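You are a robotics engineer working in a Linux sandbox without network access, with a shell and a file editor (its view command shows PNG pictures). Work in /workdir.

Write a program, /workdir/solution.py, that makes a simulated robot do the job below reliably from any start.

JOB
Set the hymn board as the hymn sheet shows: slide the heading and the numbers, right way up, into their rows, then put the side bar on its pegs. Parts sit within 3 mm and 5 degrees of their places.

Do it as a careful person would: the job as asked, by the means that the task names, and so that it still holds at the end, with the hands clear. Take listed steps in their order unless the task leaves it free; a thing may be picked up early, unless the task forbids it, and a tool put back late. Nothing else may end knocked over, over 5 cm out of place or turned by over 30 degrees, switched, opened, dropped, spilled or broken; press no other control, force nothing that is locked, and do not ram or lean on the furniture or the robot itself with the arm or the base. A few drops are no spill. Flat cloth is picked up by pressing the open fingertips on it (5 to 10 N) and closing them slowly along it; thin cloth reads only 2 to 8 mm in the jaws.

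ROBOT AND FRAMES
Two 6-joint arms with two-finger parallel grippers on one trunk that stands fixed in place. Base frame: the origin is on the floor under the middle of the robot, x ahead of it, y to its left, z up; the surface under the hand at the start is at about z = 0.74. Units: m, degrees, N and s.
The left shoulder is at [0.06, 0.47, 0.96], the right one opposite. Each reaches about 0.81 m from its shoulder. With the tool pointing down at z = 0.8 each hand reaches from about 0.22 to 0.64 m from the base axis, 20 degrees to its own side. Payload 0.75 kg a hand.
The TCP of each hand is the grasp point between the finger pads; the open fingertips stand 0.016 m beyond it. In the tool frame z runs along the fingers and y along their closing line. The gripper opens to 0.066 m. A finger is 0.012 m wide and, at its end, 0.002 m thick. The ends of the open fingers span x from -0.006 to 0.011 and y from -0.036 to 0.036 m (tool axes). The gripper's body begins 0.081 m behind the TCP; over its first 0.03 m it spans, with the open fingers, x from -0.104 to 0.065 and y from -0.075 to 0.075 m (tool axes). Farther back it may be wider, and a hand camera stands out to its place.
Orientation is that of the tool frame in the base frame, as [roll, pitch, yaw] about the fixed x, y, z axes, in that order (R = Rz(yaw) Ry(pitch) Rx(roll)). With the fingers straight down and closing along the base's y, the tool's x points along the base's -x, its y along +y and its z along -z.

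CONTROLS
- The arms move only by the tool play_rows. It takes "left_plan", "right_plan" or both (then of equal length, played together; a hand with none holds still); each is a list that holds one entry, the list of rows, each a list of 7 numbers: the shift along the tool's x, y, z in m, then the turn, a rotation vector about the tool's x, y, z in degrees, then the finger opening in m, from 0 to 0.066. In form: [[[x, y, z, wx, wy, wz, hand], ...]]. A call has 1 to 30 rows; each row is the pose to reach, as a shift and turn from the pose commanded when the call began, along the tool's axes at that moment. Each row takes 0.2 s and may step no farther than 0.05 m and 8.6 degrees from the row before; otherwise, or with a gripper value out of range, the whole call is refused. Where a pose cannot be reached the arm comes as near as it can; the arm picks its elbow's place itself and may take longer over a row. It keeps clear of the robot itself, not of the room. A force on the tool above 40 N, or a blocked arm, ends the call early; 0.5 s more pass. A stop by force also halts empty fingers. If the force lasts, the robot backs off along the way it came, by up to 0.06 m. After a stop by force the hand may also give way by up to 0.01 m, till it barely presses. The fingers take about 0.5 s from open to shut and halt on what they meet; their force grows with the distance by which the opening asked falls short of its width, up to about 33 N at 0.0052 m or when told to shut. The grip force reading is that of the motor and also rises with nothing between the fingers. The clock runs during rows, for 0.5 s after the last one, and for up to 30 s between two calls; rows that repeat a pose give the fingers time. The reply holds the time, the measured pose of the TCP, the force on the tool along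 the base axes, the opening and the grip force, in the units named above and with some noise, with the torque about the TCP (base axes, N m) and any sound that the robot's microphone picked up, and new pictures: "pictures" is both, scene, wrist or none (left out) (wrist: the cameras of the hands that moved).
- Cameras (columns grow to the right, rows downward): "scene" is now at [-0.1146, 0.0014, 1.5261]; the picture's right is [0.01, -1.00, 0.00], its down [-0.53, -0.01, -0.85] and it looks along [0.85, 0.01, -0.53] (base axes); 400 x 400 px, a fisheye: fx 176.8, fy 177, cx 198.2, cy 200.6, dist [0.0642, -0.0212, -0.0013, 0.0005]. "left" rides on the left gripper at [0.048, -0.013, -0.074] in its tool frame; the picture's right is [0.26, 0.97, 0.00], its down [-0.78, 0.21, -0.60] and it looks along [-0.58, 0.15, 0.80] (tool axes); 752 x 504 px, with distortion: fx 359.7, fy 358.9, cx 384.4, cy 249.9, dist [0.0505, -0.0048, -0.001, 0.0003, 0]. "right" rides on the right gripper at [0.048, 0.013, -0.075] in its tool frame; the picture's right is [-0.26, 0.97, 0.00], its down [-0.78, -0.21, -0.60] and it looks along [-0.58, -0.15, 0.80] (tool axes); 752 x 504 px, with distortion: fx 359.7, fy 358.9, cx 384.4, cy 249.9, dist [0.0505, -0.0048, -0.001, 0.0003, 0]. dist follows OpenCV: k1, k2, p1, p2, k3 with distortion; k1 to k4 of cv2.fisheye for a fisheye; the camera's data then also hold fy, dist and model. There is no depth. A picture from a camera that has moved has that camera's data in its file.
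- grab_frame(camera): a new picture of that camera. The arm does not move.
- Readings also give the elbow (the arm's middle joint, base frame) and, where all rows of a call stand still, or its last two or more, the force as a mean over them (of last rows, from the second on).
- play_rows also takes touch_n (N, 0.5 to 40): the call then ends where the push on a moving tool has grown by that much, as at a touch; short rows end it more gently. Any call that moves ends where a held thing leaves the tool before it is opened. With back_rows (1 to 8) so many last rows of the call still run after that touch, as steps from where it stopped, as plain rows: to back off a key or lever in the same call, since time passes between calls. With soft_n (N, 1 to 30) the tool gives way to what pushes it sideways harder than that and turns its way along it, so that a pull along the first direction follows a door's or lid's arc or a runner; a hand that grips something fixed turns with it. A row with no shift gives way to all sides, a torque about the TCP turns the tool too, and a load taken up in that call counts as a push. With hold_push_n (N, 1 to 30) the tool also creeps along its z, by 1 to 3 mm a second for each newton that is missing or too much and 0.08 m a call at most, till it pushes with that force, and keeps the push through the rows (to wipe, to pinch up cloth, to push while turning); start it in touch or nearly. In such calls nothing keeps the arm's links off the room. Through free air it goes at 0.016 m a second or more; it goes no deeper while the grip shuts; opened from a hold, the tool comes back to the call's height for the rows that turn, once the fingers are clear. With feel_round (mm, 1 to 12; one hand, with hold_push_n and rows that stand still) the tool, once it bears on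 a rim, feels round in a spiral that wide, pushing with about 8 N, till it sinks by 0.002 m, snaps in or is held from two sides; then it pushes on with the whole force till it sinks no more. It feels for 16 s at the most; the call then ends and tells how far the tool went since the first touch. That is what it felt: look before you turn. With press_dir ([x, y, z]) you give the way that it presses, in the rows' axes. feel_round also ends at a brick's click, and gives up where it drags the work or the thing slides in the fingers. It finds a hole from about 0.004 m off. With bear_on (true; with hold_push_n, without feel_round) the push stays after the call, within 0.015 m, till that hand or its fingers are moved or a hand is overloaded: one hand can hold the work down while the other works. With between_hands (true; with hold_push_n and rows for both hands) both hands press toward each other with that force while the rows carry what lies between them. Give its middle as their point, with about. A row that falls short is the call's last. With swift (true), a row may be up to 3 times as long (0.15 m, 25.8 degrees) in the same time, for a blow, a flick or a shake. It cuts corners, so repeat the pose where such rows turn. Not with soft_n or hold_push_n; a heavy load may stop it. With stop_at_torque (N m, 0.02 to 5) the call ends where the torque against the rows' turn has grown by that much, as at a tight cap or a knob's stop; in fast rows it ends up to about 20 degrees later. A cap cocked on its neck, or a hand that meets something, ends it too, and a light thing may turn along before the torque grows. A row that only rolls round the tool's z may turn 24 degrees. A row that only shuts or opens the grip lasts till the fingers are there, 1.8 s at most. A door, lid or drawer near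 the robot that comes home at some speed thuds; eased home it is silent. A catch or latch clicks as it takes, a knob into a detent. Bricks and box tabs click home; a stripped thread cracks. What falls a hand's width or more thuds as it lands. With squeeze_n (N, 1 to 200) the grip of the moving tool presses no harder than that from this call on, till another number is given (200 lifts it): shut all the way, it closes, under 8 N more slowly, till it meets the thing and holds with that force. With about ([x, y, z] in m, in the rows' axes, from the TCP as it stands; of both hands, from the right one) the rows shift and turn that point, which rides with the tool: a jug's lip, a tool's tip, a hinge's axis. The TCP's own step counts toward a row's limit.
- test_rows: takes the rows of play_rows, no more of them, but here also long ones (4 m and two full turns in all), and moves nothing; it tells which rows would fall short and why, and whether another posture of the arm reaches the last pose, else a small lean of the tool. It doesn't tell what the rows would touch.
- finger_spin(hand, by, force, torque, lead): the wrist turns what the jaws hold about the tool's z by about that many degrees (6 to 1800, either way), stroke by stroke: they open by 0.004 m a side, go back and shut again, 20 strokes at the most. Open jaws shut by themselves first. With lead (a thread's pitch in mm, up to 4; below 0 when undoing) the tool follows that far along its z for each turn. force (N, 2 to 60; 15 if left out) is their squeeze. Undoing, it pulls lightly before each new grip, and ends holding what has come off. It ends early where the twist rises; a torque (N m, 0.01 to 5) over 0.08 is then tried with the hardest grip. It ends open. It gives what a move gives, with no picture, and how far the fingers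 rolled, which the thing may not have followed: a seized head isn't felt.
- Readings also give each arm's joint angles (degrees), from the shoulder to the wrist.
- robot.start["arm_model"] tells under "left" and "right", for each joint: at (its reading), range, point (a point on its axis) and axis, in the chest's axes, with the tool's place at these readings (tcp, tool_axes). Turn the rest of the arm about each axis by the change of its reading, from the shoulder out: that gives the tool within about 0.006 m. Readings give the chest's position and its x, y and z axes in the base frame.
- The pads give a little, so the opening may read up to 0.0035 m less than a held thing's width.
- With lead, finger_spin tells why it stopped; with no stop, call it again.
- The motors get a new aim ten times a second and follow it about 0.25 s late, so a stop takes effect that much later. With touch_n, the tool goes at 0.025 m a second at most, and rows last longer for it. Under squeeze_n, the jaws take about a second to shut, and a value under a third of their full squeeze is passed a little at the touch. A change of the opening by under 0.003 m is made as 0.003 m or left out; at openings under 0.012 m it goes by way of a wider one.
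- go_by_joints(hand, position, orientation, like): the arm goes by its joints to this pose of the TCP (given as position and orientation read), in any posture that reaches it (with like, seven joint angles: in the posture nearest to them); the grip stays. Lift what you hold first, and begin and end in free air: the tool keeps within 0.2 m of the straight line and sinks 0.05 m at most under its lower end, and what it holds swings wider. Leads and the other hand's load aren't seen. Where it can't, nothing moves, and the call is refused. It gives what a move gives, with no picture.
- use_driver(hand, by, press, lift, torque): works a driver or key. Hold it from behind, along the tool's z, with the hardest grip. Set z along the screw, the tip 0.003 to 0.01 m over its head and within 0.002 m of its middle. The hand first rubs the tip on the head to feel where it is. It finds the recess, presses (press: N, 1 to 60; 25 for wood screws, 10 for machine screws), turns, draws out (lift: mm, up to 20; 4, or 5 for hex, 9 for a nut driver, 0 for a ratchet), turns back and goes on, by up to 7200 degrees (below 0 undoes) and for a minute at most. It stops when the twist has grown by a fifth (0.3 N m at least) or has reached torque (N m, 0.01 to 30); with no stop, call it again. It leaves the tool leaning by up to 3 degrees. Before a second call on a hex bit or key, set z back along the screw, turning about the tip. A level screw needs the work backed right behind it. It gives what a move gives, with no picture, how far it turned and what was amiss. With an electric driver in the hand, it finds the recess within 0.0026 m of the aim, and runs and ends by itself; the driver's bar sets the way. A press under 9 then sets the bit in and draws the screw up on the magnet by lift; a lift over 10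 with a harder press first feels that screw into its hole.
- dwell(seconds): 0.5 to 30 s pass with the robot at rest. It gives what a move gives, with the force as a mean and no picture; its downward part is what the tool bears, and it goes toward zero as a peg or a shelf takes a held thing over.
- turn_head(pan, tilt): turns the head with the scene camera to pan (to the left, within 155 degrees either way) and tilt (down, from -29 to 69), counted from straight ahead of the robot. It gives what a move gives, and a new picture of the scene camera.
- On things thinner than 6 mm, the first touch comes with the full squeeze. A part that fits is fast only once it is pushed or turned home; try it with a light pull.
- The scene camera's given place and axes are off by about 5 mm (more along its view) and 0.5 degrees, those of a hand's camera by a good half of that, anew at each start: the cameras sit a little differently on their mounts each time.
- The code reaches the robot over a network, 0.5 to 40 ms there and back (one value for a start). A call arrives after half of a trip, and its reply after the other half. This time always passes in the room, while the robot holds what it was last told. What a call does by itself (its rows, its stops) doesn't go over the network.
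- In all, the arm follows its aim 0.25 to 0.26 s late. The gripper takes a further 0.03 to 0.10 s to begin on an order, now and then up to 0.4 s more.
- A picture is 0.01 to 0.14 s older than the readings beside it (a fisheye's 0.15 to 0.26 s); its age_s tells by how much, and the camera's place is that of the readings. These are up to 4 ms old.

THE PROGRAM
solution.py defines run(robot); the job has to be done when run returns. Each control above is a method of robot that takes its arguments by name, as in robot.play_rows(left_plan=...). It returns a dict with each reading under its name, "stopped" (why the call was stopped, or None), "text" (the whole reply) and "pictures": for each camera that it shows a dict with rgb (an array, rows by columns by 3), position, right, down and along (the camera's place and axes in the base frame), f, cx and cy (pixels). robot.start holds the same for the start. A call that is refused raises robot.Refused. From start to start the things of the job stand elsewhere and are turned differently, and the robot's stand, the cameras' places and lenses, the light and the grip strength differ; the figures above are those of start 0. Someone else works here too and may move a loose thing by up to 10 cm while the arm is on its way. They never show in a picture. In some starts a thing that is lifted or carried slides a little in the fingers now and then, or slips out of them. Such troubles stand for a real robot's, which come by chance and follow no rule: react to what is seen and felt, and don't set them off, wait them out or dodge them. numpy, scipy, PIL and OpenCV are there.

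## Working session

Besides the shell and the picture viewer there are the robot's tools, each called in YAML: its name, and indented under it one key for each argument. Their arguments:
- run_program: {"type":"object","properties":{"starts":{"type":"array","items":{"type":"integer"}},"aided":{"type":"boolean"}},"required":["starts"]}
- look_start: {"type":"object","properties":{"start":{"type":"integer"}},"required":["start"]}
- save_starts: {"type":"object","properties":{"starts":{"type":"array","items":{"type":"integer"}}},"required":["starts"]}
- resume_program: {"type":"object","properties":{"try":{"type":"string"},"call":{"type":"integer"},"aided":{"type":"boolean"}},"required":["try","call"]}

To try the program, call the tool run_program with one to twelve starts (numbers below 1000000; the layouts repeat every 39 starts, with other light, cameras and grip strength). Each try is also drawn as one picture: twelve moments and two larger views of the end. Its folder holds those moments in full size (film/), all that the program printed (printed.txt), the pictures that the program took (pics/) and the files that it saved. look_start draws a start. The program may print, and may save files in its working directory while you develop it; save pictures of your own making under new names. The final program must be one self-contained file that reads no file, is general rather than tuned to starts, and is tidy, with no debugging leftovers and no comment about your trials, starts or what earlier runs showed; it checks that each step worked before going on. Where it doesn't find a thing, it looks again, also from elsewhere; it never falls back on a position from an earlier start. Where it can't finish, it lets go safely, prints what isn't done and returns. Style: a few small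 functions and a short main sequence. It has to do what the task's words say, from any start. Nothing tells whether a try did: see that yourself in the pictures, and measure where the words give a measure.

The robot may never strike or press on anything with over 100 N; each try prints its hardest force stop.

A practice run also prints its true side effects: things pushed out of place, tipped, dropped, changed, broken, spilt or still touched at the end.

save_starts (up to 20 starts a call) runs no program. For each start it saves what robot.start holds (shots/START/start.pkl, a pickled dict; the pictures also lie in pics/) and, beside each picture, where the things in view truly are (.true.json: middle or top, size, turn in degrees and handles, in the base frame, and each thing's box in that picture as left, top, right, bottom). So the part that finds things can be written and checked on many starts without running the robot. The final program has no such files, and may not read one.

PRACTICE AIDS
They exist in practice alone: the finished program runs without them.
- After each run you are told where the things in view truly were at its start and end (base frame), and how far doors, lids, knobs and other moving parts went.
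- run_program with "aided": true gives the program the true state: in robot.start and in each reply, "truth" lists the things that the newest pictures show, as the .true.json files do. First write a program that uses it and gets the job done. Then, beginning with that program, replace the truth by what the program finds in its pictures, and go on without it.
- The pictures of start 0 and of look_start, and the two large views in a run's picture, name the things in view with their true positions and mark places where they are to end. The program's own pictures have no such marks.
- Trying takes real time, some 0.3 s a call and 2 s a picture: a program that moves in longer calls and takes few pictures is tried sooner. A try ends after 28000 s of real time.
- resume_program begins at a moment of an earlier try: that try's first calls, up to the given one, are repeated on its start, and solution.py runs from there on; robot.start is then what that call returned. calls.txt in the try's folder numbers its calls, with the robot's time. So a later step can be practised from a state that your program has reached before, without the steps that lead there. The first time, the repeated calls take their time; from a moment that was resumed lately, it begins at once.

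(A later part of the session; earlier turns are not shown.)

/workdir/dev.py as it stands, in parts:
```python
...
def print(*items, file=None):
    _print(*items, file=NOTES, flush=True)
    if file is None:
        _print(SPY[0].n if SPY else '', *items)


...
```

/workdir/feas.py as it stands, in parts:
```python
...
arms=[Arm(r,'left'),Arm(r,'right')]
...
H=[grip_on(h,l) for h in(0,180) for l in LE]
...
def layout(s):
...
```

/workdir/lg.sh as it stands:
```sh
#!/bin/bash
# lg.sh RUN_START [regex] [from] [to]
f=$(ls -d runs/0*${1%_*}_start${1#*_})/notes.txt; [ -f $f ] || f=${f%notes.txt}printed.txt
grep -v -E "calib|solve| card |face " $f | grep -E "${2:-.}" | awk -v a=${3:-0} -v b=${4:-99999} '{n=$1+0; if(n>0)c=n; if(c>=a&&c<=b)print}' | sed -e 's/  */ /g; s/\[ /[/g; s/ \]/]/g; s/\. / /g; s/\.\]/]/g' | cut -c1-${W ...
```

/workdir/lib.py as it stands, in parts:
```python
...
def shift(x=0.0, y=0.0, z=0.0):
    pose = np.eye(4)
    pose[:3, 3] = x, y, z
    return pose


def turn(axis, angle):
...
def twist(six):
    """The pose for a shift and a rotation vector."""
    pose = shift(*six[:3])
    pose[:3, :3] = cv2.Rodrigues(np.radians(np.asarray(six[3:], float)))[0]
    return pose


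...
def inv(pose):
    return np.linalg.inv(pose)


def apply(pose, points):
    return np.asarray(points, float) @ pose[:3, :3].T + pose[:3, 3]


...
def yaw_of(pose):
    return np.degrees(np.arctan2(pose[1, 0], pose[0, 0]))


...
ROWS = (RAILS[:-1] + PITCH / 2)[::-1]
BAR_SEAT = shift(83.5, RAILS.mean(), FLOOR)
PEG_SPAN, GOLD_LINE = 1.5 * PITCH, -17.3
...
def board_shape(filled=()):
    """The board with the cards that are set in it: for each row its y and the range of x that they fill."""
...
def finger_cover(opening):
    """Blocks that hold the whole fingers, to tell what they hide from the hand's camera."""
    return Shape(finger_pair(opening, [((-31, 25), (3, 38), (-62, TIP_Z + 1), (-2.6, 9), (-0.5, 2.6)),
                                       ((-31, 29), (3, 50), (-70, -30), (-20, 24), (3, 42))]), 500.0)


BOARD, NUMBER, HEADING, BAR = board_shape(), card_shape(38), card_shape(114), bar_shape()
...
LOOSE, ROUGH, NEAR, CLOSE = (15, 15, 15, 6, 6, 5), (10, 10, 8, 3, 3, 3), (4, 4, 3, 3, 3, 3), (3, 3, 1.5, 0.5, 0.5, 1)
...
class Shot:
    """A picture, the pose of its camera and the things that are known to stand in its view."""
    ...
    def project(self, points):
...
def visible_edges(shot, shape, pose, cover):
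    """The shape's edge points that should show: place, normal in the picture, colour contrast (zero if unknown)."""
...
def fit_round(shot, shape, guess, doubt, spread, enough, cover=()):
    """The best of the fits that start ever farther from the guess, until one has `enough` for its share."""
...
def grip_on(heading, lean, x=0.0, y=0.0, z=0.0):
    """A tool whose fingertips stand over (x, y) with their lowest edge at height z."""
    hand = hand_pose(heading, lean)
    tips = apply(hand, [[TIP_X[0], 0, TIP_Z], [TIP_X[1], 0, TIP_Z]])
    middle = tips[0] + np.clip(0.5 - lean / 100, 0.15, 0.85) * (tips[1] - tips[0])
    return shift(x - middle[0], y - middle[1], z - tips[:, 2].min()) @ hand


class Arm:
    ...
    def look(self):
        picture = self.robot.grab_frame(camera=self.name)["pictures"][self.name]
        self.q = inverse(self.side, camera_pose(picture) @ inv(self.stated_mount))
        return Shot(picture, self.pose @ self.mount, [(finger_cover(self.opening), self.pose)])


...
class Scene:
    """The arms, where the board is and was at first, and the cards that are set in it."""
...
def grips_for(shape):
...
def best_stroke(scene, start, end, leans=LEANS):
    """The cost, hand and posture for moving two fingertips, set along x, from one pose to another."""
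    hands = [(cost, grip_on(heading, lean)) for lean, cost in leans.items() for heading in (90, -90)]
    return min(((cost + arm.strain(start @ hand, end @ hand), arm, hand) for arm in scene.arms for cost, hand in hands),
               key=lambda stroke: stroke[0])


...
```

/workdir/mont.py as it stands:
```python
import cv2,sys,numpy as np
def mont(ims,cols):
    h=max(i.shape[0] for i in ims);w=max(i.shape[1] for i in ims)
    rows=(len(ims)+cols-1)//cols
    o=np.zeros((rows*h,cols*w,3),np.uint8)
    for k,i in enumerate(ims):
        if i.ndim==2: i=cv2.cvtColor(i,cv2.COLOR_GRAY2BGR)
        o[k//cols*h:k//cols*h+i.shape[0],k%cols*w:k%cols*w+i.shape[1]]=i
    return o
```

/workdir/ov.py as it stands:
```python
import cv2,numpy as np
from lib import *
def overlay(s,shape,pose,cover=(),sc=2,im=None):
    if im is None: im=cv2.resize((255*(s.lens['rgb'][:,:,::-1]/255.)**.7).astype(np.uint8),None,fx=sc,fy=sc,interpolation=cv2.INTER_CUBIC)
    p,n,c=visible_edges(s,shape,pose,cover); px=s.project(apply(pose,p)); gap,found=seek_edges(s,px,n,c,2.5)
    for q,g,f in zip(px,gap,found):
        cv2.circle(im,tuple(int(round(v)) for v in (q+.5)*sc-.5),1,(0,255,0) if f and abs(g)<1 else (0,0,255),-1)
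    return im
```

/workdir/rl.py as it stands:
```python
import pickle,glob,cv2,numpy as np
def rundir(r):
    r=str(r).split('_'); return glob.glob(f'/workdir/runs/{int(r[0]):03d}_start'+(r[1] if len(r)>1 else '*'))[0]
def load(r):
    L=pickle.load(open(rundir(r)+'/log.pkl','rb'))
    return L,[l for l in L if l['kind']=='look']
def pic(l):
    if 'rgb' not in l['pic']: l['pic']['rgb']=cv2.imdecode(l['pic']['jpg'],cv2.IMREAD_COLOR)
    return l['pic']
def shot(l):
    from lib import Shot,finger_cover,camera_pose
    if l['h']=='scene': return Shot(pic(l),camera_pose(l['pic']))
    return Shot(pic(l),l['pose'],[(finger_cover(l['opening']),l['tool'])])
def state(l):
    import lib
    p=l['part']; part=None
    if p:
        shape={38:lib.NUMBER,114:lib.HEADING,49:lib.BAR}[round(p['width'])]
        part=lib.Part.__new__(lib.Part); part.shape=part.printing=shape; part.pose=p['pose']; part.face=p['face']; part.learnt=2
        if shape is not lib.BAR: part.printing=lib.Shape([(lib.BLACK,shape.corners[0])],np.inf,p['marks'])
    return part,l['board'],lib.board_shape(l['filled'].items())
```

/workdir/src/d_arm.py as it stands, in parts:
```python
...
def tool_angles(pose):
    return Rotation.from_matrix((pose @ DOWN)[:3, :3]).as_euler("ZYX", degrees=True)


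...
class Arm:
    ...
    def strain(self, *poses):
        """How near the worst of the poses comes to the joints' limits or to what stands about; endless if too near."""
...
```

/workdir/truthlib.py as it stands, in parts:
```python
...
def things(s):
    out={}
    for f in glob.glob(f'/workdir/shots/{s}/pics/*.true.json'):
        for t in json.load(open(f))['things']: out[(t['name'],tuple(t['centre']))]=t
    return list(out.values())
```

```bash
cd /workdir && W=160 ./lg.sh 32_5 . 1069 1201 | head -90; W=160 ./lg.sh 32_5 "carry|SET" 600 700
```

```text
1071/209 board 0.68 41 [535.9 96.3 741.2 -0.2 0.5 95] [-0.74 -2.16 0.36 -0.01 0.13 1.05]
1071/209 part 0.98 0.98 198 [123.7 -21 52.8 0.6 0 -1.1] [0.14 -0.07 0.64 0.43 -0.08 -0.07] [-0 -0 0 0 0 0]
1076/209 aim True [0.3 0.5 -1 0.1 -0.2 -0.1]
1077/209 down [-0.7 0.3 10.2 0.1 -0 0.3] [-5.7 2.9 18.2]
1078/209 down [-5.4 0.1 11 -0.3 0.4 0.3] [-0.8 -1.5 16.5]
1079/209 down [-1.6 0.1 11.1 0.1 0.1 0.2] [-15.6 6.5 14.7]
1080/210 board 0.83 19 [536.2 96.4 741.6 -0.3 0.4 94.8] [0 -0.33 0.35 -0.16 -0.12 -0.22]
1080/210 part 0.98 0.98 197 [83 -21.7 19 -2 0.4 0.1] [0.17 -0.55 -0.07 -2.08 0.31 -0.12] [-0 0.01 0 -0 0.01 -0]
1080/210 miss [1.6 0.54 14.15]
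1083/211 board 0.68 39 [536.3 96.2 741.3 -0.2 0.5 95.1] [-0.19 -0.36 0.05 -0.03 0.04 0.14]
1083/211 part 0.97 0.97 195 [124.2 -22.7 51.8 -1.7 -0.1 -0.3] [0.14 -0.32 0.06 -2.06 -0.05 -0.1] [0 -0.01 0 0 -0.01 -0]
1090/211 aim True [-0.2 -0.4 -0.2 0.1 0.3 -0.1]
1091/211 down [-0.1 -0.2 12.8 -0.1 0.2 0.1] [-14.8 8.8 16.6]
1092/211 down [-4.9 -0.4 13.6 -0.5 0.6 -0] [0.2 -2.4 16.9]
1093/211 down [-1.7 -0.6 13.4 -0.3 0.4 -0.1] [-18.8 9 17.1]
1094/212 board 0.55 12 [535.5 96.1 740.7 0.1 0.5 95.1] [0 0.81 -0.62 0.27 -0 -0.07]
1094/212 part 0.97 0.98 196 [83.1 -22.1 21.7 -0.2 0.3 -0.1] [0.3 -0.29 0.31 0.12 -0.11 -0.01] [0 0.01 0 -0 -0 0]
1094/212 miss [1.64 0.91 13.96]
1097/213 board 0.67 38 [536.3 96 741.3 -0.2 0.5 95] [-0.16 -0.03 -0 0.02 -0 -0.13]
1097/213 part 0.95 0.95 191 [123.8 -20.8 53.8 0.6 -0.1 0.3] [-0.06 0.23 0.56 0.4 -0.13 0.01] [-0 0 0 0 0 0]
1109/213 aim True [0 -0.3 -0 0.2 0.2 -0.1]
1110/213 down [0.1 -1.3 12.6 -0.1 0.1 -0] [-18.3 10 17.3]
1111/213 down [-4.8 -1.6 13.3 -0.4 0.6 -0.1] [-1.6 0.1 19.9]
1112/213 down [-4.2 -0.6 11.9 -0.4 0.6 -0.8] [-8.5 5.1 14.4]
1113/214 board 0.64 14 [536.8 96.1 741.9 -0.4 0.5 95] [-0 -0.46 0.57 -0.24 -0.02 0.01]
1113/214 part 0.98 0.98 197 [80.3 -21.9 21 0.1 0.6 -1.1] [-0 -0.09 1.13 0.5 -0.06 -0.26] [-0 0.01 0.01 0 0.02 -0]
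1113/214 miss [5.96 0.69 13.16]
1116/215 board 0.66 38 [536.7 96.1 741.3 -0.1 0.6 95] [0.04 -0.44 -0.01 0.03 0.04 -0.01]
1116/215 part 0.97 0.98 195 [124.1 -20.6 52.8 0.6 -0.2 -0.1] [-0.23 -0.12 0.33 0.39 -0.21 -0.04] [-0 0.01 0.01 0 0.02 -0]
1122/215 aim True [0.1 -0.1 -0.4 0 0.1 -0]
1123/215 down [-0.5 -0.5 12.6 -0.2 0.2 -0] [-14.1 7.9 19.3]
1124/215 down [-5.4 -0.6 13.5 -0.4 0.6 -0] [-2.1 0.2 18.9]
1125/215 down [-2.7 -1.1 13.6 -0.3 0.5 -0.7] [-10.7 5.3 17.3]
1126/216 board 0.64 14 [537 96.1 741.7 -0.3 0.6 95] [-0 -0.3 0.42 -0.2 -0.01 0]
1126/216 part 0.98 0.98 196 [81.7 -22.3 21.9 -0.1 0.3 -0.7] [-0.14 0.01 0.33 0.2 -0.25 0.04] [-0 0.02 0.01 0 0.02 -0]
1126/216 miss [3.96 1.08 14.08]
trying again: the part does not go in
1131/216 trouble
1137/217 find [570 513.7 740 0 0 96.6] 0.99 345 [570.7 513.1 740.7 -0.3 1.4 96]
1139/218 find [536.7 96.1 740 0 0 95] 0.70 558 [533.8 95.5 740 -0.1 0.2 94]
1139/218 carry 49.00 1.52 left [90 4 -0] [-0 -17.46] [84.5 -21.2 8 0 0 0]
1142/219 part 0.96 0.95 205 [414.4 -64.2 1.9 -0.1 -0.3 2.2] [0.35 1.51 -0.39 0.04 -1.43 0.11] [0 0.1 0.1 0.01 0.03 0]
1145/219 at True [1.1 0.1 0.3 0.3 0.3 -0.2]
1146/219 shut 48.60 [1.1 0.4 0.1 0.4 0.3 -0.2]
1148/220 part 0.96 0.96 194 [414.9 -65.7 35.9 -0.3 -0.2 2.1] [0.92 0.11 -0.06 -0.16 0.04 -0.08] [0 0.01 0.02 0.01 -0 -0]
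1150/221 board 0.69 40 [537 96.2 739.8 0.1 0.3 93.9] [0.54 -3.25 -0.18 0.15 0.09 -0.02]
1150/221 part 0.98 0.98 197 [122.5 -16.8 54.7 -0.2 -0.1 -0.3] [0.05 0.13 0.59 0.01 -0.08 -0.13] [0.01 -0.03 -0.02 -0 -0.02 0]
1156/221 aim True [-0 -0 -0.1 -0 -0 -0.1]
1157/221 down [-0.5 -1.4 13.5 -0.5 0.3 -0.1] [-5.9 3.6 17.4]
1158/221 down [-5.2 -1.5 14.4 -0.8 0.6 -0.1] [-9.6 6 16.8]
1159/221 down [-1.4 -1.6 14.4 -0.5 0.4 -0.1] [-15.5 7.7 16.6]
1160/222 board 0.69 27 [536.2 96.2 741 -0.4 0.2 93.9] [-0 0.79 1.16 -0.42 -0.14 -0.05]
1160/222 part 0.98 0.98 197 [83.2 -22.5 23.4 -0.1 0.3 -0.1] [0.15 0.31 1.01 0.42 -0.08 -0.04] [-0 0.01 0.01 0 0.01 0]
1160/222 miss [1.46 1.31 15.58]
1163/223 board 0.65 53 [535.9 96.2 740.4 -0.2 0.2 93.8] [0.04 1.04 0.54 -0.28 -0.1 -0.09]
1163/223 part 0.98 0.98 197 [124.5 -21.4 52.3 0.8 -0 0.1] [-0.02 0.83 1.58 0.42 -0.06 -0.04] [0.01 -0.03 -0.02 -0 -0.03 -0]
1166/223 aim True [-0.4 -0.1 -0 -0 0.3 -0]
1167/223 down [-3 0.1 7.8 -0 0.2 -0] [-14.2 8 8.6]
1168/223 down [-6.9 1.1 3.4 -0.7 0.6 -0.1] [15.1 -10.8 -3.9]
1169/223 down [-2.9 0.1 2.8 -0.2 0.2 -0.2] [-12.7 6.2 2.3]
1170/224 board 0.46 17 [528.7 95.7 738.7 0.1 0.3 93.8] [-0 7.26 -1.6 0.29 0.02 -0.01]
1170/224 part 0.97 0.98 195 [81.6 -20.8 11.9 0.1 0.4 -0] [-0 0.26 1.01 0.33 0.2 0.17] [-0.01 0.01 0.01 0 0.03 0]
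1170/224 miss [2.97 0.4 3.99]
1174/225 board 0.54 56 [536.3 96.2 741.4 -0.4 0.1 93.9] [-0 -0.36 1.06 -0.17 -0.16 0]
1174/225 part 0.91 0.92 199 [81.4 -25 11.9 0.2 -0.7 -0.1] [-0.17 -4.16 0.05 0.1 -1.14 -0.02] [-0 0.01 0.01 -0 -0 0]
1174/225 carry 49.00 0.82 left [-90 -4 -0] [0 18.92] [84.5 -21.2 8 0 0 0]
1177/226 board 0.50 135 [535.5 97.4 739.8 -0.2 0.2 93.8] [1.25 0.33 -0.6 -0.01 -0.07 0]
1177/226 part 0.94 0.95 214 [81.5 -22.1 12.1 0.1 -0.1 0] [0.08 2.81 0.19 -0.12 0.61 0.08] [-0.01 0.03 -0 -0.01 0.02 -0]
1182/226 at True [-1.3 -1 0.4 -0.1 0.2 -0.2]
1183/226 shut 48.60 [-0.6 -1.2 0.5 -0.1 0.1 -0.1]
1185/227 board 0.51 75 [535.1 95.9 741.6 -1 0.3 93.9] [-1.47 0.47 1.88 -0.73 0.08 0.02]
1185/227 part 0.95 0.96 192 [82.7 -21.8 42.3 1.1 -0 -0] [0.13 0.12 -0.04 0.03 0.15 0.09] [0 -0.01 0 -0 0.01 -0]
1187/228 board 0.65 122 [535.1 96.3 740.6 -0.7 0.5 94.3] [0.34 0.07 -1.06 0.28 0.27 0.42]
1187/228 part 0.99 0.99 198 [123.4 -21.2 54.3 -0 -0.4 -0.4] [-0.19 -0.01 -0.06 -0.1 -0.05 -0.12] [0 -0 0 0 0 0]
1192/228 aim True [0 -0.1 0.7 0.1 0.2 -0.2]
1193/228 down [-0.8 -0.5 3.2 -0.2 0.2 -0.2] [-3.5 2.5 4.1]
1194/228 down [-5.6 -0.5 4.3 -0.5 0.4 -0.3] [12.6 -9.7 -3.5]
1195/228 down [-1.8 -1.4 3.9 -0.3 0.2 -0] [-10.2 6.7 5.5]
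1196/229 board 0.65 66 [536.1 94.2 740.9 -0.3 0.2 94] [-2.12 -0.91 0.28 0.34 -0.29 -0.26]
1196/229 part 0.98 0.99 199 [85 -21.1 11.2 0.2 0.4 0.2] [0.05 0.19 -0.08 0.84 -0.15 -0.06] [0.01 -0.05 0.03 -0 -0.02 0]
1196/229 miss [0.74 0.15 3.55]
1200/230 board 0.49 118 [535.1 96.1 742.1 -1.2 0.1 94] [1.95 0.88 1.25 -0.85 -0.15 -0.02]
1200/230 part 0.96 0.98 221 [82.9 -22 8.7 1.2 0 0.1] [-2.1 -0.92 -2.54 1.02 -0.34 -0.06] [0.04 -0.06 0.13 -0.04 -0.04 0.01]
1200/230 SET bar [82.9 -22 8.7 1.2 0 0.1]
614/140 carry 114.00 0.00 left [-0 -20 -0] [23.33 0] [104 100.8 11 0 0 0]
661/149 SET 100.80 55.95
680/153 carry 49.00 1.38 left [90 4 -0] [-0 -17.46] [84.5 -21.2 8 0 0 0]
```

```bash
cd /workdir && cat > t27.py <<'E'
from lib import *
from rl import *
from ov import overlay
import sys
from mont import mont
L,Pp=load(sys.argv[1]); ims=[]
for i in map(int,sys.argv[2].split(',')):
    l=Pp[i]; s=shot(l); part,board,model=state(l)
    cov=[(part.shape,part.pose)] if part else []
    f=fit_round(s,model,board,CLOSE,10,.65,cov)
    im=overlay(s,model,f.pose,cov,sc=1); cv2.putText(im,f'{i} {f.share:.2f} {f.count}',(5,18),0,.6,(0,255,0),2); ims.append(im)
cv2.imwrite('v/a.png',mont(ims,2))
E
python3 t27.py 32_5 211,212,228,229
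```

```text
(no output)
```

View /workdir/v/a.png

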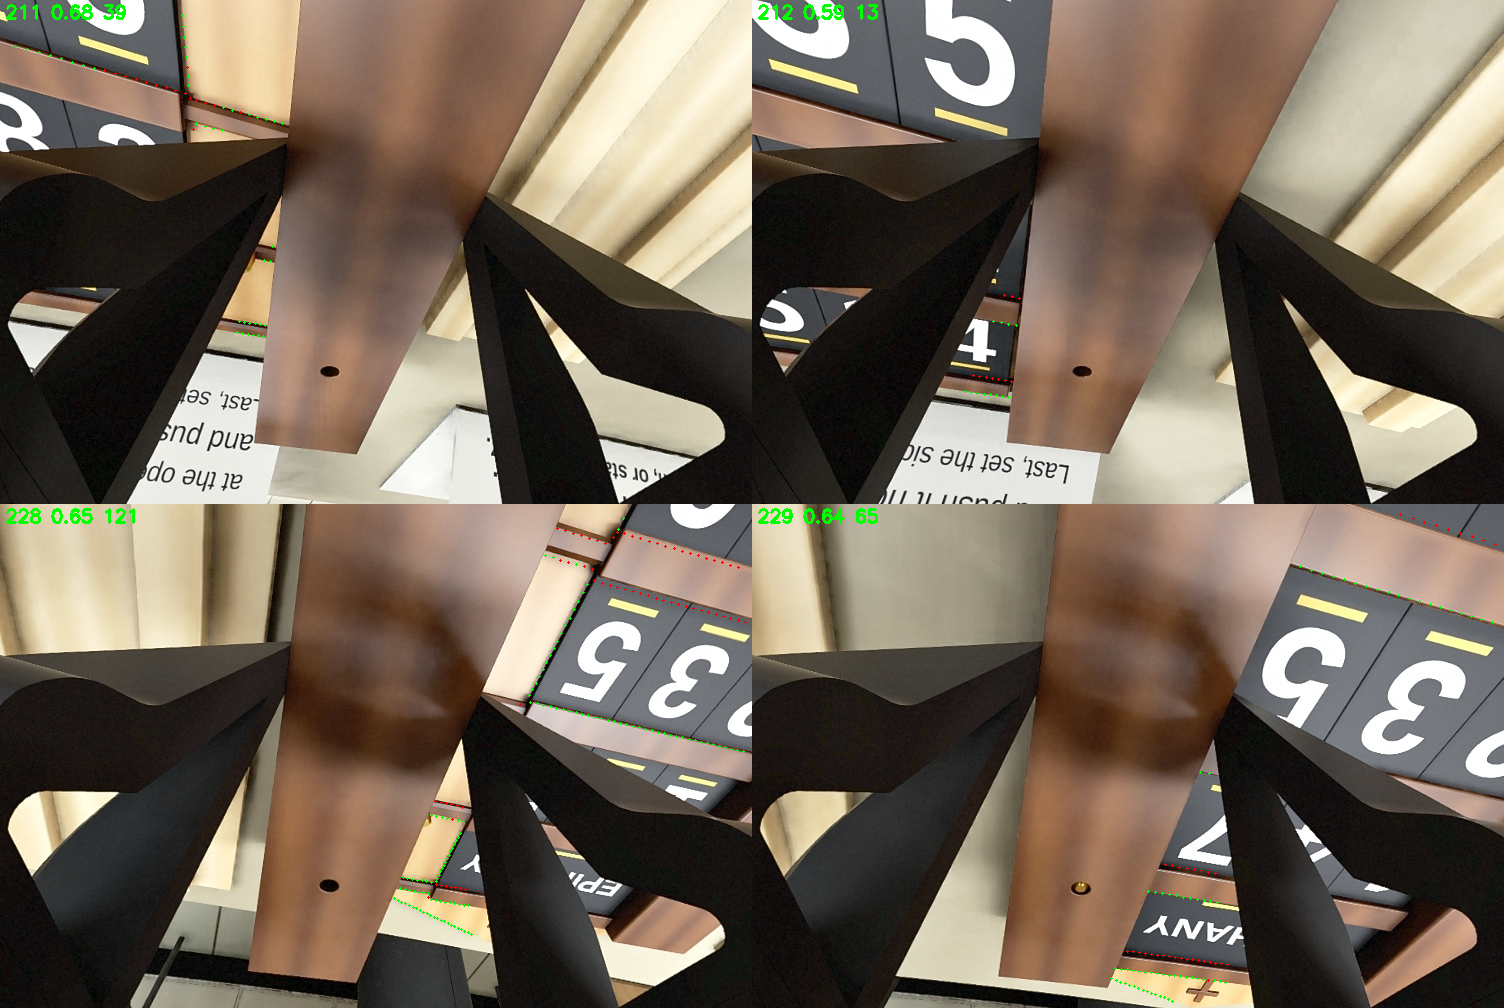

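```bash
cd /workdir && cat > t28.py <<'E'
from lib import *
from rl import *
np.set_printoptions(suppress=True,precision=2,linewidth=200)
L,Pp=load('32_5'); l=Pp[211]; s0=shot(l); mount=inv(l['tool'])@l['pose']
model=board_shape([(r,(-58,56)) for r in ROWS])
def sig(hold,look):
    tool=look@hold; s=Shot(l['pic'],tool@mount,[(finger_cover(49),tool)])
    pts,n,c=visible_edges(s,model,np.eye(4),[(BAR,look)])
    if len(pts)<5: return 0,9,9
    ac=lambda p:(s.project(apply(p,pts))*n).sum(1)
    S=np.stack([ac(twist(.01*e))-ac(np.eye(4)) for e in np.eye(6)],1)/.01
    C=np.linalg.inv(S.T@S/25+np.diag(1/np.square(CLOSE)))
    out=[]
    for y in (-PEG_SPAN,PEG_SPAN):
        p=apply(BAR_SEAT,[0,y,15]); J=np.stack([apply(twist(.01*e),p)-p for e in np.eye(6)],1)/.01
        out.append(np.sqrt(np.diag(J@C@J.T))[:2])
    return len(pts),*np.max(out,0)
looks=[(40,0,42),(70,0,30),(70,0,50),(100,0,50),(-50,0,30),(-70,0,30),(-70,0,50),(-100,0,50)]
print(looks)
for h in (90,-90):
  for lean in (20,4,-12,-28):
    hold=turn("z", h) @ grip_on(0, lean, -15, 0, 7)
    print(h,lean,' | '.join('%3d %.1f %.1f'%sig(hold,shift(*k)@BAR_SEAT) for k in looks))
E
python3 t28.py; W=150 ./lg.sh 32_17 "carry|aim|miss|trying|SET|down|board" 640 820 | tail -52 | grep -v down;  W=150 ./lg.sh 32_0 "carry|aim|miss|trying|SET|down|board" 480 820
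```

```text
[(40, 0, 42), (70, 0, 30), (70, 0, 50), (100, 0, 50), (-50, 0, 30), (-70, 0, 30), (-70, 0, 50), (-100, 0, 50)]
90 20  44 1.5 0.5 |  52 0.8 1.1 |  72 0.7 0.6 |  27 1.6 3.3 | 140 0.6 0.3 | 208 0.5 0.3 | 160 0.6 0.3 | 203 0.6 0.3
90 4  57 1.2 0.8 |  68 0.8 0.5 |  93 0.8 0.5 |  61 1.4 0.6 | 139 0.7 0.2 | 161 0.7 0.2 | 162 0.7 0.2 | 222 0.7 0.2
90 -12  88 1.2 0.8 |  93 0.9 0.7 | 101 1.0 0.7 |  64 1.5 0.8 | 148 0.9 0.3 | 160 0.9 0.2 | 147 0.9 0.3 | 176 0.9 0.3
90 -28  58 1.7 1.2 |  85 1.1 0.9 |  99 1.4 0.9 |  84 1.6 1.3 | 119 1.4 0.7 | 119 1.4 0.6 | 114 1.3 0.6 | 148 1.1 0.5
-90 20 166 0.7 0.4 | 141 0.8 0.4 | 162 0.9 0.4 | 164 0.9 0.4 | 154 0.6 0.5 | 179 0.5 0.4 | 218 0.5 0.4 | 115 0.9 0.5
-90 4 191 0.8 0.3 | 158 1.0 0.2 | 177 1.0 0.2 | 174 0.9 0.2 | 175 0.8 0.6 | 200 0.6 0.4 | 221 0.6 0.4 | 140 0.9 0.4
-90 -12 185 1.0 0.4 | 164 1.2 0.3 | 158 1.2 0.3 | 157 1.1 0.4 | 184 0.9 0.5 | 200 0.7 0.4 | 196 0.7 0.4 | 144 1.1 0.4
-90 -28 137 1.2 0.8 | 113 1.7 1.0 | 149 1.4 0.9 | 173 1.2 0.8 | 156 1.2 0.6 | 177 0.8 0.4 | 159 0.9 0.5 | 133 1.5 0.6
709/157 aim True [-0 -0.1 0.4 0.1 0.1 0]
713/158 board 0.49 22 [441.2 60.8 738.1 0.2 0.3 87.1] [-0 7.99 -1 0.12 0.03 0.24]
713/158 miss [1.67 2.12 16.3]
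716/159 board 0.85 46 [449.6 59.9 739.1 -0 0.3 86.8] [-0.4 -0.49 0.01 -0.06 0.01 0]
721/159 aim True [0.3 0.2 1.3 -0 0.1 -0.1]
725/160 board 0.50 21 [441.4 60.4 738 0.1 0.3 87] [-0 8.22 -1.03 0.12 0.03 0.2]
725/160 miss [2.07 1.9 16.41]
728/161 board 0.81 44 [450.1 60.1 738.9 -0 0.3 86.7] [0.18 -0.43 -0.16 0.01 0.02 -0.07]
732/161 aim True [-0.1 0.4 -1.2 0.2 -0.3 0]
736/162 board 0.50 21 [441.9 60.6 738 0.1 0.3 87] [-0 8.15 -0.97 0.07 0.01 0.23]
736/162 miss [2.4 1.77 16.56]
739/163 board 0.83 43 [450.3 59.8 738.8 -0 0.3 86.7] [-0.29 -0.25 -0.08 -0.02 -0.01 -0.03]
742/163 aim True [-0.1 -0.1 -1.1 -0.1 -0.1 -0.1]
746/164 board 0.50 21 [442.3 60.2 737.9 0 0.3 86.9] [-0 7.96 -0.92 0.04 0 0.2]
746/164 miss [2.39 1.88 16.92]
trying again: the part does not go in
761/166 carry 49.00 1.00 left [90 4 -0] [-0 -17.46] [84.5 -21.2 8 0 0 0]
774/169 board 0.68 42 [450.1 59.9 740.3 -0.1 0.1 87.8] [1.57 -1.79 0.22 -0.06 0.15 1.29]
784/169 aim True [0 0.1 -0.7 -0.2 0.1 0]
788/170 board 0.50 20 [442.1 60.2 738.8 0.2 0 87.2] [0 8.04 -1.53 0.24 -0.07 -0.57]
788/170 miss [5.16 8.44 10.05]
791/171 board 0.74 42 [446.1 62.7 739.2 0.1 0.2 88.3] [2.72 4.07 -1.07 0.14 0.15 0.53]
795/171 aim True [-0.1 -0.3 -0 -0 -0.2 -0.1]
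799/172 board 0.68 26 [446.8 62.7 739.1 0.1 0.2 88.2] [0 -0.66 -0.15 0.05 0.02 -0.08]
799/172 miss [2.57 1.64 16.12]
802/173 board 0.65 54 [444.8 63.9 739.8 -0.2 0.1 88.4] [1.13 1.4 0.56 -0.22 -0.11 0.1]
806/173 aim True [-0.2 -0.2 -0 -0 0 -0.1]
810/174 board 0.50 12 [445.1 63.9 739.8 -0.1 0.1 88.3] [-0 -0.35 -0.04 0.08 -0.01 -0.05]
810/174 miss [2.67 0.08 4.54]
814/175 board 0.59 54 [446.5 63.8 739.1 0.1 0.2 88.3] [0 -1.72 -0.68 0.27 0.06 -0.14]
814/175 SET bar [82 -20.1 12.3 0.3 0.1 -0.2]
481/113 board 0.60 217 [392.3 76 738.8 -0.2 -0.1 -93.4] [-3.92 -1.11 -1.31 0.02 -0.02 -0.2]
491/114 carry 49.00 4.56 left [-90 12 -0] [0 15.94] [84.5 -21.2 8 0 0 0]
502/117 board 0.53 93 [454.4 62.5 741.2 -1 -0.6 -97.9] [-1.89 -2.89 1.47 -1.05 0.3 -0.17]
507/117 aim True [0.4 -0.3 -0.5 -0 -0.1 -0]
508/117 down [-1.3 -0 -0.3 -0.1 0.2 0.2] [-9.9 13.1 3.7]
509/117 down [-4.8 0.9 0.8 -0.2 0.4 0.2] [-12.6 20.1 4.1]
510/117 down [-1 0 0.5 -0.1 0.1 0.1] [12 -16.9 -4.6]
511/118 board 0.59 91 [455.3 66.3 741.5 -0.9 -0.5 -97.7] [-3.87 0.29 0.36 0.16 0.12 0.22]
511/118 miss [3.03 1.11 2.17]
515/119 board 0.56 127 [454.5 62.9 739.2 -0.2 -0.7 -97.7] [3.46 -0.28 -2.28 0.68 -0.21 -0.05]
515/119 SET bar [84.7 -21.5 10.6 0.3 0.5 0]
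```

```bash
cd /workdir && cat truthlib.py; cat > t29.py <<'E'
import glob,re,json,numpy as np
from lib import *
np.set_printoptions(suppress=True,precision=1,linewidth=200)
def truth(n):
    for f in glob.glob(f'shots/{n%39}/pics/*scene*.true.json'):
        J=json.load(open(f)); J=J if isinstance(J,list) else J['things']
        for t in J:
            if 'hymn board' in str(t.get('name')): return t
for d in sorted(glob.glob('runs/03[1-9]_*')):
    n=int(d.split('start')[1]); t=truth(n)
    for line in open(d+'/notes.txt'):
        m=re.match(r'\d+/\d+ board \[(.*)\] \[(.*)\]',line)
        if m:
            b,r=(np.array(m.group(k).split(),float) for k in (1,2))
            B=shift(*b[:3])@turn('z',b[5]); R=inv(shift(*r[:3])@turn('z',r[5]))@B
            out=[]
            for side,P in ((1,B),(-1,R)):
                sh=np.array([60,470*side]); tm=np.array(t['middle'][:2])*1000
                out.append(np.r_[np.linalg.norm(P[:2,3]-sh)-np.linalg.norm(tm-sh), np.degrees(np.arctan2(*(P[:2,3]-sh)[::-1])-np.arctan2(*(tm-sh)[::-1])), (yaw_of(P)-t['turn']+180)%360-180])
            print(d,*out); break
E
python3 t29.py
```

```text
import json,glob,numpy as np
def things(s):
    out={}
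    for f in glob.glob(f'/workdir/shots/{s}/pics/*.true.json'):
        for t in json.load(open(f))['things']: out[(t['name'],tuple(t['centre']))]=t
    return list(out.values())Traceback (most recent call last):
  File "/workdir/t29.py", line 11, in <module>
    for line in open(d+'/notes.txt'):
                ~~~~^^^^^^^^^^^^^^^^
FileNotFoundError: [Errno 2] No such file or directory: 'runs/031_start1/notes.txt'
```

```bash
cd /workdir && python3 -c "
from truthlib import *
print([t for t in things(7) if 'hymn board' in t['name']][0])"; sed -i "s#open(d+'/notes.txt')#open(d+'/notes.txt' if glob.glob(d+'/notes.txt') else d+'/printed.txt')#; s/t\['middle'\]/t['centre']/; s#runs/03\[1-9\]_\*#runs/0[23][0-9]_*#" t29.py; sed -i "s/t\['turn'\]/t.get('turn',t.get('yaw'))/" t29.py; python3 t29.py
```

```text
{'name': 'hymn board', 'centre': [0.457, 0.115, 0.754], 'size': [0.216, 0.355, 0.027], 'yaw': -90.0, 'tilt': 0, 'foot_top_z': [0.74, 0.767], 'box': [-18, -20, 217, 171]}
runs/020_start0 [4.7 0.4 1.3] [5.2 0.3 0.8]
runs/020_start13 [3.6 2.1 1.6] [ 4.5 -0.   0.1]
runs/021_start0 [4.5 0.4 1.3] [5.3 0.3 0.8]
runs/022_start0 [4.6 0.4 1.4] [5.5 0.3 1. ]
runs/024_start0 [-0.6 -0.3  0.7] [-1.1  0.8  0.9]
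runs/025_start1 [ 3.8 -0.2 -0.4] [-2.3 -0.4 -1.5]
runs/025_start2 [-0.4 -0.3  0.6] [ 5.5 -1.1 -0.7]
runs/025_start3 [-2.5  0.2  1.6] [-3.9 -0.6 -1.9]
runs/025_start4 [-0.2 -0.8 -0.4] [2.6 1.2 0.6]
runs/025_start6 [0.2 0.5 0.7] [-3.4  0.2 -0.8]
runs/025_start7 [5.8 1.9 1.7] [ 0.1 -0.2  0. ]
runs/031_start1 [ 4.  -0.2 -0.4] [-1.9 -0.4 -1.5]
runs/031_start3 [-2.7  0.2  1.7] [-4.1 -0.6 -1.9]
runs/031_start6 [0.3 0.5 0.7] [-2.6  0.2 -0.8]
runs/031_start7 [5.3 1.8 1.6] [-0.6 -0.2  0.4]
runs/032_start0 [4.6 0.4 1.3] [5.8 0.3 0.9]
runs/032_start17 [5.6 1.4 1.3] [3.  0.8 1.2]
runs/032_start2 [-0.2 -0.3  0.7] [ 5.4 -1.1 -0.6]
runs/032_start5 [3.4 0.1 0.5] [-5.4 -0.3 -0.8]
runs/032_start7 [5.6 1.8 1.6] [37.  -4.   0.4]
runs/032_start9 [ 4.6 -1.6 -1.3] [2.1 0.5 0.4]
```

```bash
cd /workdir && W=130 ./lg.sh 32_2 "push|press|SET|shift" 670 745; W=130 ./lg.sh 32_5 "carry|at |shut|miss|SET|shift" 520 662;  cat feas2.py
```

```text
699/134 push 0.00 right [90 -20 -0] 23 45
705/135 press [0.8 1 -0.9 0.2 0.1 -0.2] [-1.4 -2.3 7.7] 24.60
706/135 pushed [10.7 8.4 -0.3 0.3 0 -1.4] [-3.6 -11 9.3]
709/136 push 0.00 right [90 -20 -0] 23 45
715/137 press [0.6 0.6 -0.4 -0 0.1 0.2] [-6.2 -6.8 10.8] 24.00
716/137 pushed [9.3 3.8 0.2 0.1 -0.4 -1.2] [-8.9 -15.4 15.6]
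719/138 push 0.00 right [90 -20 -0] 23 45
725/139 press [0.7 -0.1 -0.3 0.1 0.1 0] [-5.3 -5.3 9.4] 24.00
726/139 pushed [8.4 2.9 0.1 0.1 -0.3 -1] [-10.4 -14.9 15.1]
729/140 push 0.00 right [90 -20 -0] 23 45
733/141 press [-0.5 -0.6 -0.1 -0.1 0.2 0.2] [-8.1 -7.4 12.3] 23.70
734/141 pushed [7.4 2.8 0.3 -0.1 -0.6 -0.8] [-9.4 -14.1 14.3]
737/142 push 0.00 right [90 -20 -0] 23 45
741/143 press [-0.2 0.7 -0.1 0.3 0 -0.2] [-1.4 -0.5 9.1] 24.00
742/143 pushed [6.6 3.6 0.2 0 -0.5 -0.8] [-6.9 -11.4 12]
745/144 SET -143.20 51.37
532/124 at False [-0.6 0.2 1.1 -0.3 -0.5 0.3]
533/124 shut 37.20 [-1.1 0.1 1.6 -0.3 -0.6 0]
542/127 miss [1 0.44 0.71]
555/130 SET -143.20 55.89
555/130 shift [21.37 2.34 0.51] 0.00 left [-8 95 23.2 180 0 -90]
567/132 carry 114.00 7.40 right [162 -26 -0] [-12.36 -0] [5 129.8 16.5 0 0 180]
576/133 at True [0.9 -0.6 0.1 0.1 0 -0.3]
577/133 shut 0.00 [-0.3 -0.7 3.7 -0 -0.2 -0.4]
trying again: the fingers missed the part
587/135 carry 114.00 7.44 right [162 -26 -0] [-12.36 -0] [5 129.8 16.5 0 0 180]
602/136 at True [0.5 -0.2 -0 -0.1 0.7 -0.5]
603/136 shut 51.00 [-0.2 -0.2 -0 -0.2 0.7 -0.4]
610/139 miss [0.27 1.42 2.26]
614/140 carry 114.00 0.00 left [-0 -20 -0] [23.33 0] [104 100.8 11 0 0 0]
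624/141 at True [0.2 0.9 -0.5 0.7 0.2 -0]
625/141 shut 51.00 [1.2 0.6 0.1 0.7 -0 -0]
639/144 miss [0.61 0.37 0.12]
661/149 SET 100.80 55.95
from lib import *
import lib,pickle,sys,time
lib.note=lambda *a:None; lib.read_face=lambda *a:None
from truthlib import things
exec(open('feas.py').read().split('def P(t)')[1].join(['def P(t)','']).split('LE=')[0]); exec('def layout'+open('feas.py').read().split('def layout')[1].split('if __name__')[0])
class R: pass
r=R(); r.start=pickle.load(open('shots/0/start.pkl','rb'))
def lean(g):
    h=np.degrees(np.arctan2(g[1,0],g[0,0])); return round(np.degrees(np.arcsin(g[2,0])))
mode=sys.argv[1]
for s in ([int(a) for a in sys.argv[2:]] or range(39)):
    t=time.time()
    sc=Scene(r); B,C,H,Bar=layout(s); sc.board=sc.origin=B; out=[]; sc.numbers=[Part(NUMBER,c[1]) for c in C]; sc.arms[1].fence=-H[1,3]+112
    def route(part,way):
        o=''
        for k in range(3):
            c,a,g,w=next_leg(sc,sc.board,part,way)
            if np.isinf(c): return o+'INF'
            o+=f'{a.name[0]}{lean(g.hold)}'
            if part.shape is not NUMBER: o+=f'x{g.hold[0,3]:.0f}'+'s'*int(abs(g.pick-g.hold).max()>.1)+f'q{a.joints(part.pose@g.pick)[2]:.0f}/{a.joints(sc.board@w.poses[1]@dipped(g.hold,w))[2]:.0f} '
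            if k==0: c0=c
            if w is way: return o+(f'({c0:.0f})' if c0>5.5 else '')
            part.pose=sc.board@raised(w.poses[-1],1.5)
        return o+'LOOP'
    def pull(part,row):
        b=place_to_work(sc,part,row); d=b[0,3]-sc.board[0,3]; sc.board=b
        if abs(d)>1: out.append(f'[{d:+.0f}]')
    if 'h' in mode:
        out.append('LAST'*crowded(sc,Part(HEADING,H),sc.numbers)); pull(Part(HEADING,H),ROWS[0]); out.append('H:'+route(Part(HEADING,H),way_in(HEADING,ROWS[0])))
        out.append('p%.1f'%best_push(sc,sc.board,ROWS[0],163,45)[0])
    if 'n' in mode:
      for d,row in zip('147235382514',np.repeat(ROWS[1:],3)):
        cs=[c for c in C if c[0]==d]
        c=cs[0] if len(cs)==1 else min(cs,key=lambda c:next_leg(sc,sc.board,Part(NUMBER,c[1]),way_in(NUMBER,row))[0])
        pull(Part(NUMBER,c[1]),row); C=[x for x in C if x is not c]; sc.numbers=[Part(NUMBER,c[1]) for c in C]; out.append(route(Part(NUMBER,c[1]),way_in(NUMBER,row)))
    if 'b' in mode:
        sc.board=sc.origin
        Bar=Bar@turn('z',0 if Bar[:3,0]@B[:3,0]>0 else 180); out.append('B:'+route(Part(BAR,Bar),way_in(BAR,None)))
    print(s,B[:2,3].round(),*out,round(time.time()-t),flush=True)
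```

```bash
cd /workdir && cat > t30.py <<'E'
exec(open('feas2.py').read().split('mode=sys.argv')[0])
np.set_printoptions(suppress=True,precision=1,linewidth=200)
for s in range(39):
    sc=Scene(r); B,C,H,Bar=layout(s); sc.board=sc.origin=B; sc.arms[1].fence=-H[1,3]+112
    G=grips_for(HEADING); o=[]
    for d in (0,35,70):
        P=H@shift(0,-d)
        c=np.array([[g.cost+a.strain(P@g.pick) for g in G] for a in sc.arms]); sk=np.array([abs(g.pick-g.hold).max()>.1 for g in G])
        o.append('%.1f/%.1f'%(c[:,~sk].min(),c[:,sk].min()))
    st=best_stroke(sc,H@shift(0,38),H@shift(0,-8))
    GN=grips_for(NUMBER); n=max(min(g.cost+a.strain(c[1]@g.pick) for g in GN for a in sc.arms) for c in C)
    print(s,H[:2,3],*o,'stroke %.1f'%st[0],st[1].name,tool_angles(st[2]),'num %.1f'%n)
E
python3 t30.py
```

```text
0 [ 541. -154.] 0.3/1.2 0.1/1.2 0.0/1.1 stroke 0.0 right [ 90. -20.  -0.] num 0.0Traceback (most recent call last):
  File "/workdir/t30.py", line 4, in <module>
    sc=Scene(r); B,C,H,Bar=layout(s); sc.board=sc.origin=B; sc.arms[1].fence=-H[1,3]+112
                           ~~~~~~^^^
  File "<string>", line 2, in layout
TypeError: 'numpy.ndarray' object is not callable
```

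```bash
cd /workdir && sed -i 's/P=H@shift/Q=H@shift/; s/strain(P@g.pick)/strain(Q@g.pick)/' t30.py && python3 t30.py
```

```text
0 [ 541. -154.] 0.3/1.2 0.1/1.2 0.0/1.1 stroke 0.0 right [ 90. -20.  -0.] num 0.0
1 [ 490. -228.] 0.0/1.0 0.0/1.0 0.0/1.0 stroke 0.0 right [ 90. -20.  -0.] num 0.0
2 [ 579. -300.] 0.1/1.2 0.0/1.0 0.0/1.0 stroke 0.7 right [-90.  12.  -0.] num 0.8
3 [ 450. -270.] 0.0/1.0 0.0/1.0 0.0/1.0 stroke 0.0 right [-90. -20.  -0.] num 0.0
4 [ 499. -176.] 0.0/1.1 0.0/1.0 0.0/1.0 stroke 0.0 right [ 90. -20.  -0.] num 0.3
5 [ 617. -123.] inf/3.6 2.0/2.3 0.7/1.8 stroke 1.2 right [ 90. -31.  -0.] num 0.7
6 [530. -80.] 0.9/1.7 0.4/1.3 0.1/1.1 stroke 0.5 right [ 90. -26.  -0.] num 0.3
7 [485. -97.] 0.2/1.2 0.1/1.2 0.0/1.1 stroke 0.0 right [ 90. -20.  -0.] num 0.3
8 [ 517. -282.] 0.0/1.0 0.0/1.0 0.0/1.0 stroke 0.3 right [-90.  -4.  -0.] num 0.3
9 [ 635. -180.] inf/3.7 2.4/2.1 0.5/1.6 stroke 1.7 right [ 90. -31.  -0.] num 1.4
10 [ 543. -190.] 0.3/1.1 0.0/1.1 0.0/1.0 stroke 0.9 right [-90.  12.  -0.] num 0.4
11 [ 601. -315.] 0.3/1.1 0.1/1.1 0.0/1.0 stroke 0.0 right [ 90. -20.  -0.] num 0.7
12 [ 530. -285.] 0.0/1.0 0.0/1.0 0.0/1.0 stroke 0.4 right [-90.   4.  -0.] num 0.3
13 [ 634. -288.] 1.1/1.6 0.3/1.4 0.0/1.2 stroke 0.2 right [ 90. -26.  -0.] num 1.3
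14 [605. -99.] 3.9/3.1 1.6/2.2 0.7/1.5 stroke 2.3 right [ 90. -31.  -0.] num 0.4
15 [ 470. -277.] 0.0/1.0 0.0/1.0 0.0/1.0 stroke 0.1 right [ 90. -12.  -0.] num 0.3
16 [ 609. -148.] 1.5/1.6 0.6/1.2 0.1/1.0 stroke 0.9 right [ 90. -31.  -0.] num 0.5
17 [ 512. -191.] 0.1/1.1 0.0/1.0 0.0/1.0 stroke 0.0 right [ 90. -20.  -0.] num 0.0
18 [ 520. -168.] 0.2/1.2 0.0/1.1 0.0/1.0 stroke 0.0 right [ 90. -20.  -0.] num 0.3
19 [ 573. -103.] 1.6/2.3 0.7/1.5 0.3/1.3 stroke 0.7 right [ 90. -26.  -0.] num 0.1
20 [ 617. -209.] 1.2/2.0 0.5/1.3 0.1/1.1 stroke 0.4 right [ 90. -26.  -0.] num 0.2
21 [ 532. -213.] 0.1/1.2 0.0/1.0 0.0/1.0 stroke 0.0 right [ 90. -20.  -0.] num 0.7
22 [ 494. -251.] 0.0/1.0 0.0/1.0 0.0/1.0 stroke 0.0 right [ 90. -20.  -0.] num 0.0
23 [ 576. -252.] 0.3/1.2 0.0/1.1 0.0/1.0 stroke 0.5 right [ 90. -26.  -0.] num 0.3
24 [ 446. -216.] 0.0/1.0 0.0/1.0 0.0/1.0 stroke 0.0 right [ 90. -20.  -0.] num 0.0
25 [ 498. -249.] 0.0/1.0 0.0/1.0 0.0/1.0 stroke 0.0 right [ 90. -20.  -0.] num 0.3
26 [ 603. -261.] 0.4/1.3 0.1/1.1 0.0/1.0 stroke 0.1 right [ 90. -26.  -0.] num 0.9
27 [ 618. -169.] 1.3/1.5 0.4/1.1 0.1/1.0 stroke 0.9 right [ 90. -31.  -0.] num 0.3
28 [ 579. -218.] 0.3/1.2 0.1/1.1 0.0/1.0 stroke 0.1 right [ 90. -20.  -0.] num 0.5
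29 [ 506. -149.] 0.2/1.1 0.1/1.1 0.0/1.0 stroke 0.0 right [ 90. -20.  -0.] num 0.1
30 [ 641. -151.] 2.7/2.2 1.2/1.4 0.3/1.1 stroke 4.5 right [-90.  42.  -0.] num 0.4
31 [ 582. -275.] 0.2/1.3 0.0/1.1 0.0/1.0 stroke 0.4 right [ 90. -26.  -0.] num 0.3
32 [ 604. -150.] 1.6/2.0 0.7/1.6 0.3/1.1 stroke 0.7 right [ 90. -26.  -0.] num 1.2
33 [ 544. -130.] 0.6/1.4 0.3/1.3 0.1/1.1 stroke 0.1 right [ 90. -26.  -0.] num 0.3
34 [ 575. -229.] 0.4/1.2 0.0/1.2 0.0/1.0 stroke 1.0 right [-90.  12.  -0.] num 0.3
35 [503. -60.] 0.7/1.5 0.3/1.2 0.1/1.2 stroke 0.4 right [ 90. -26.  -0.] num 0.2
36 [ 527. -259.] 0.0/1.1 0.0/1.0 0.0/1.0 stroke 0.0 right [ 90. -20.  -0.] num 0.0
37 [ 558. -210.] 0.2/1.1 0.1/1.1 0.0/1.0 stroke 0.0 right [ 90. -20.  -0.] num 0.0
38 [ 575. -205.] 0.4/1.3 0.1/1.2 0.0/1.1 stroke 0.1 right [ 90. -20.  -0.] num 0.4
```

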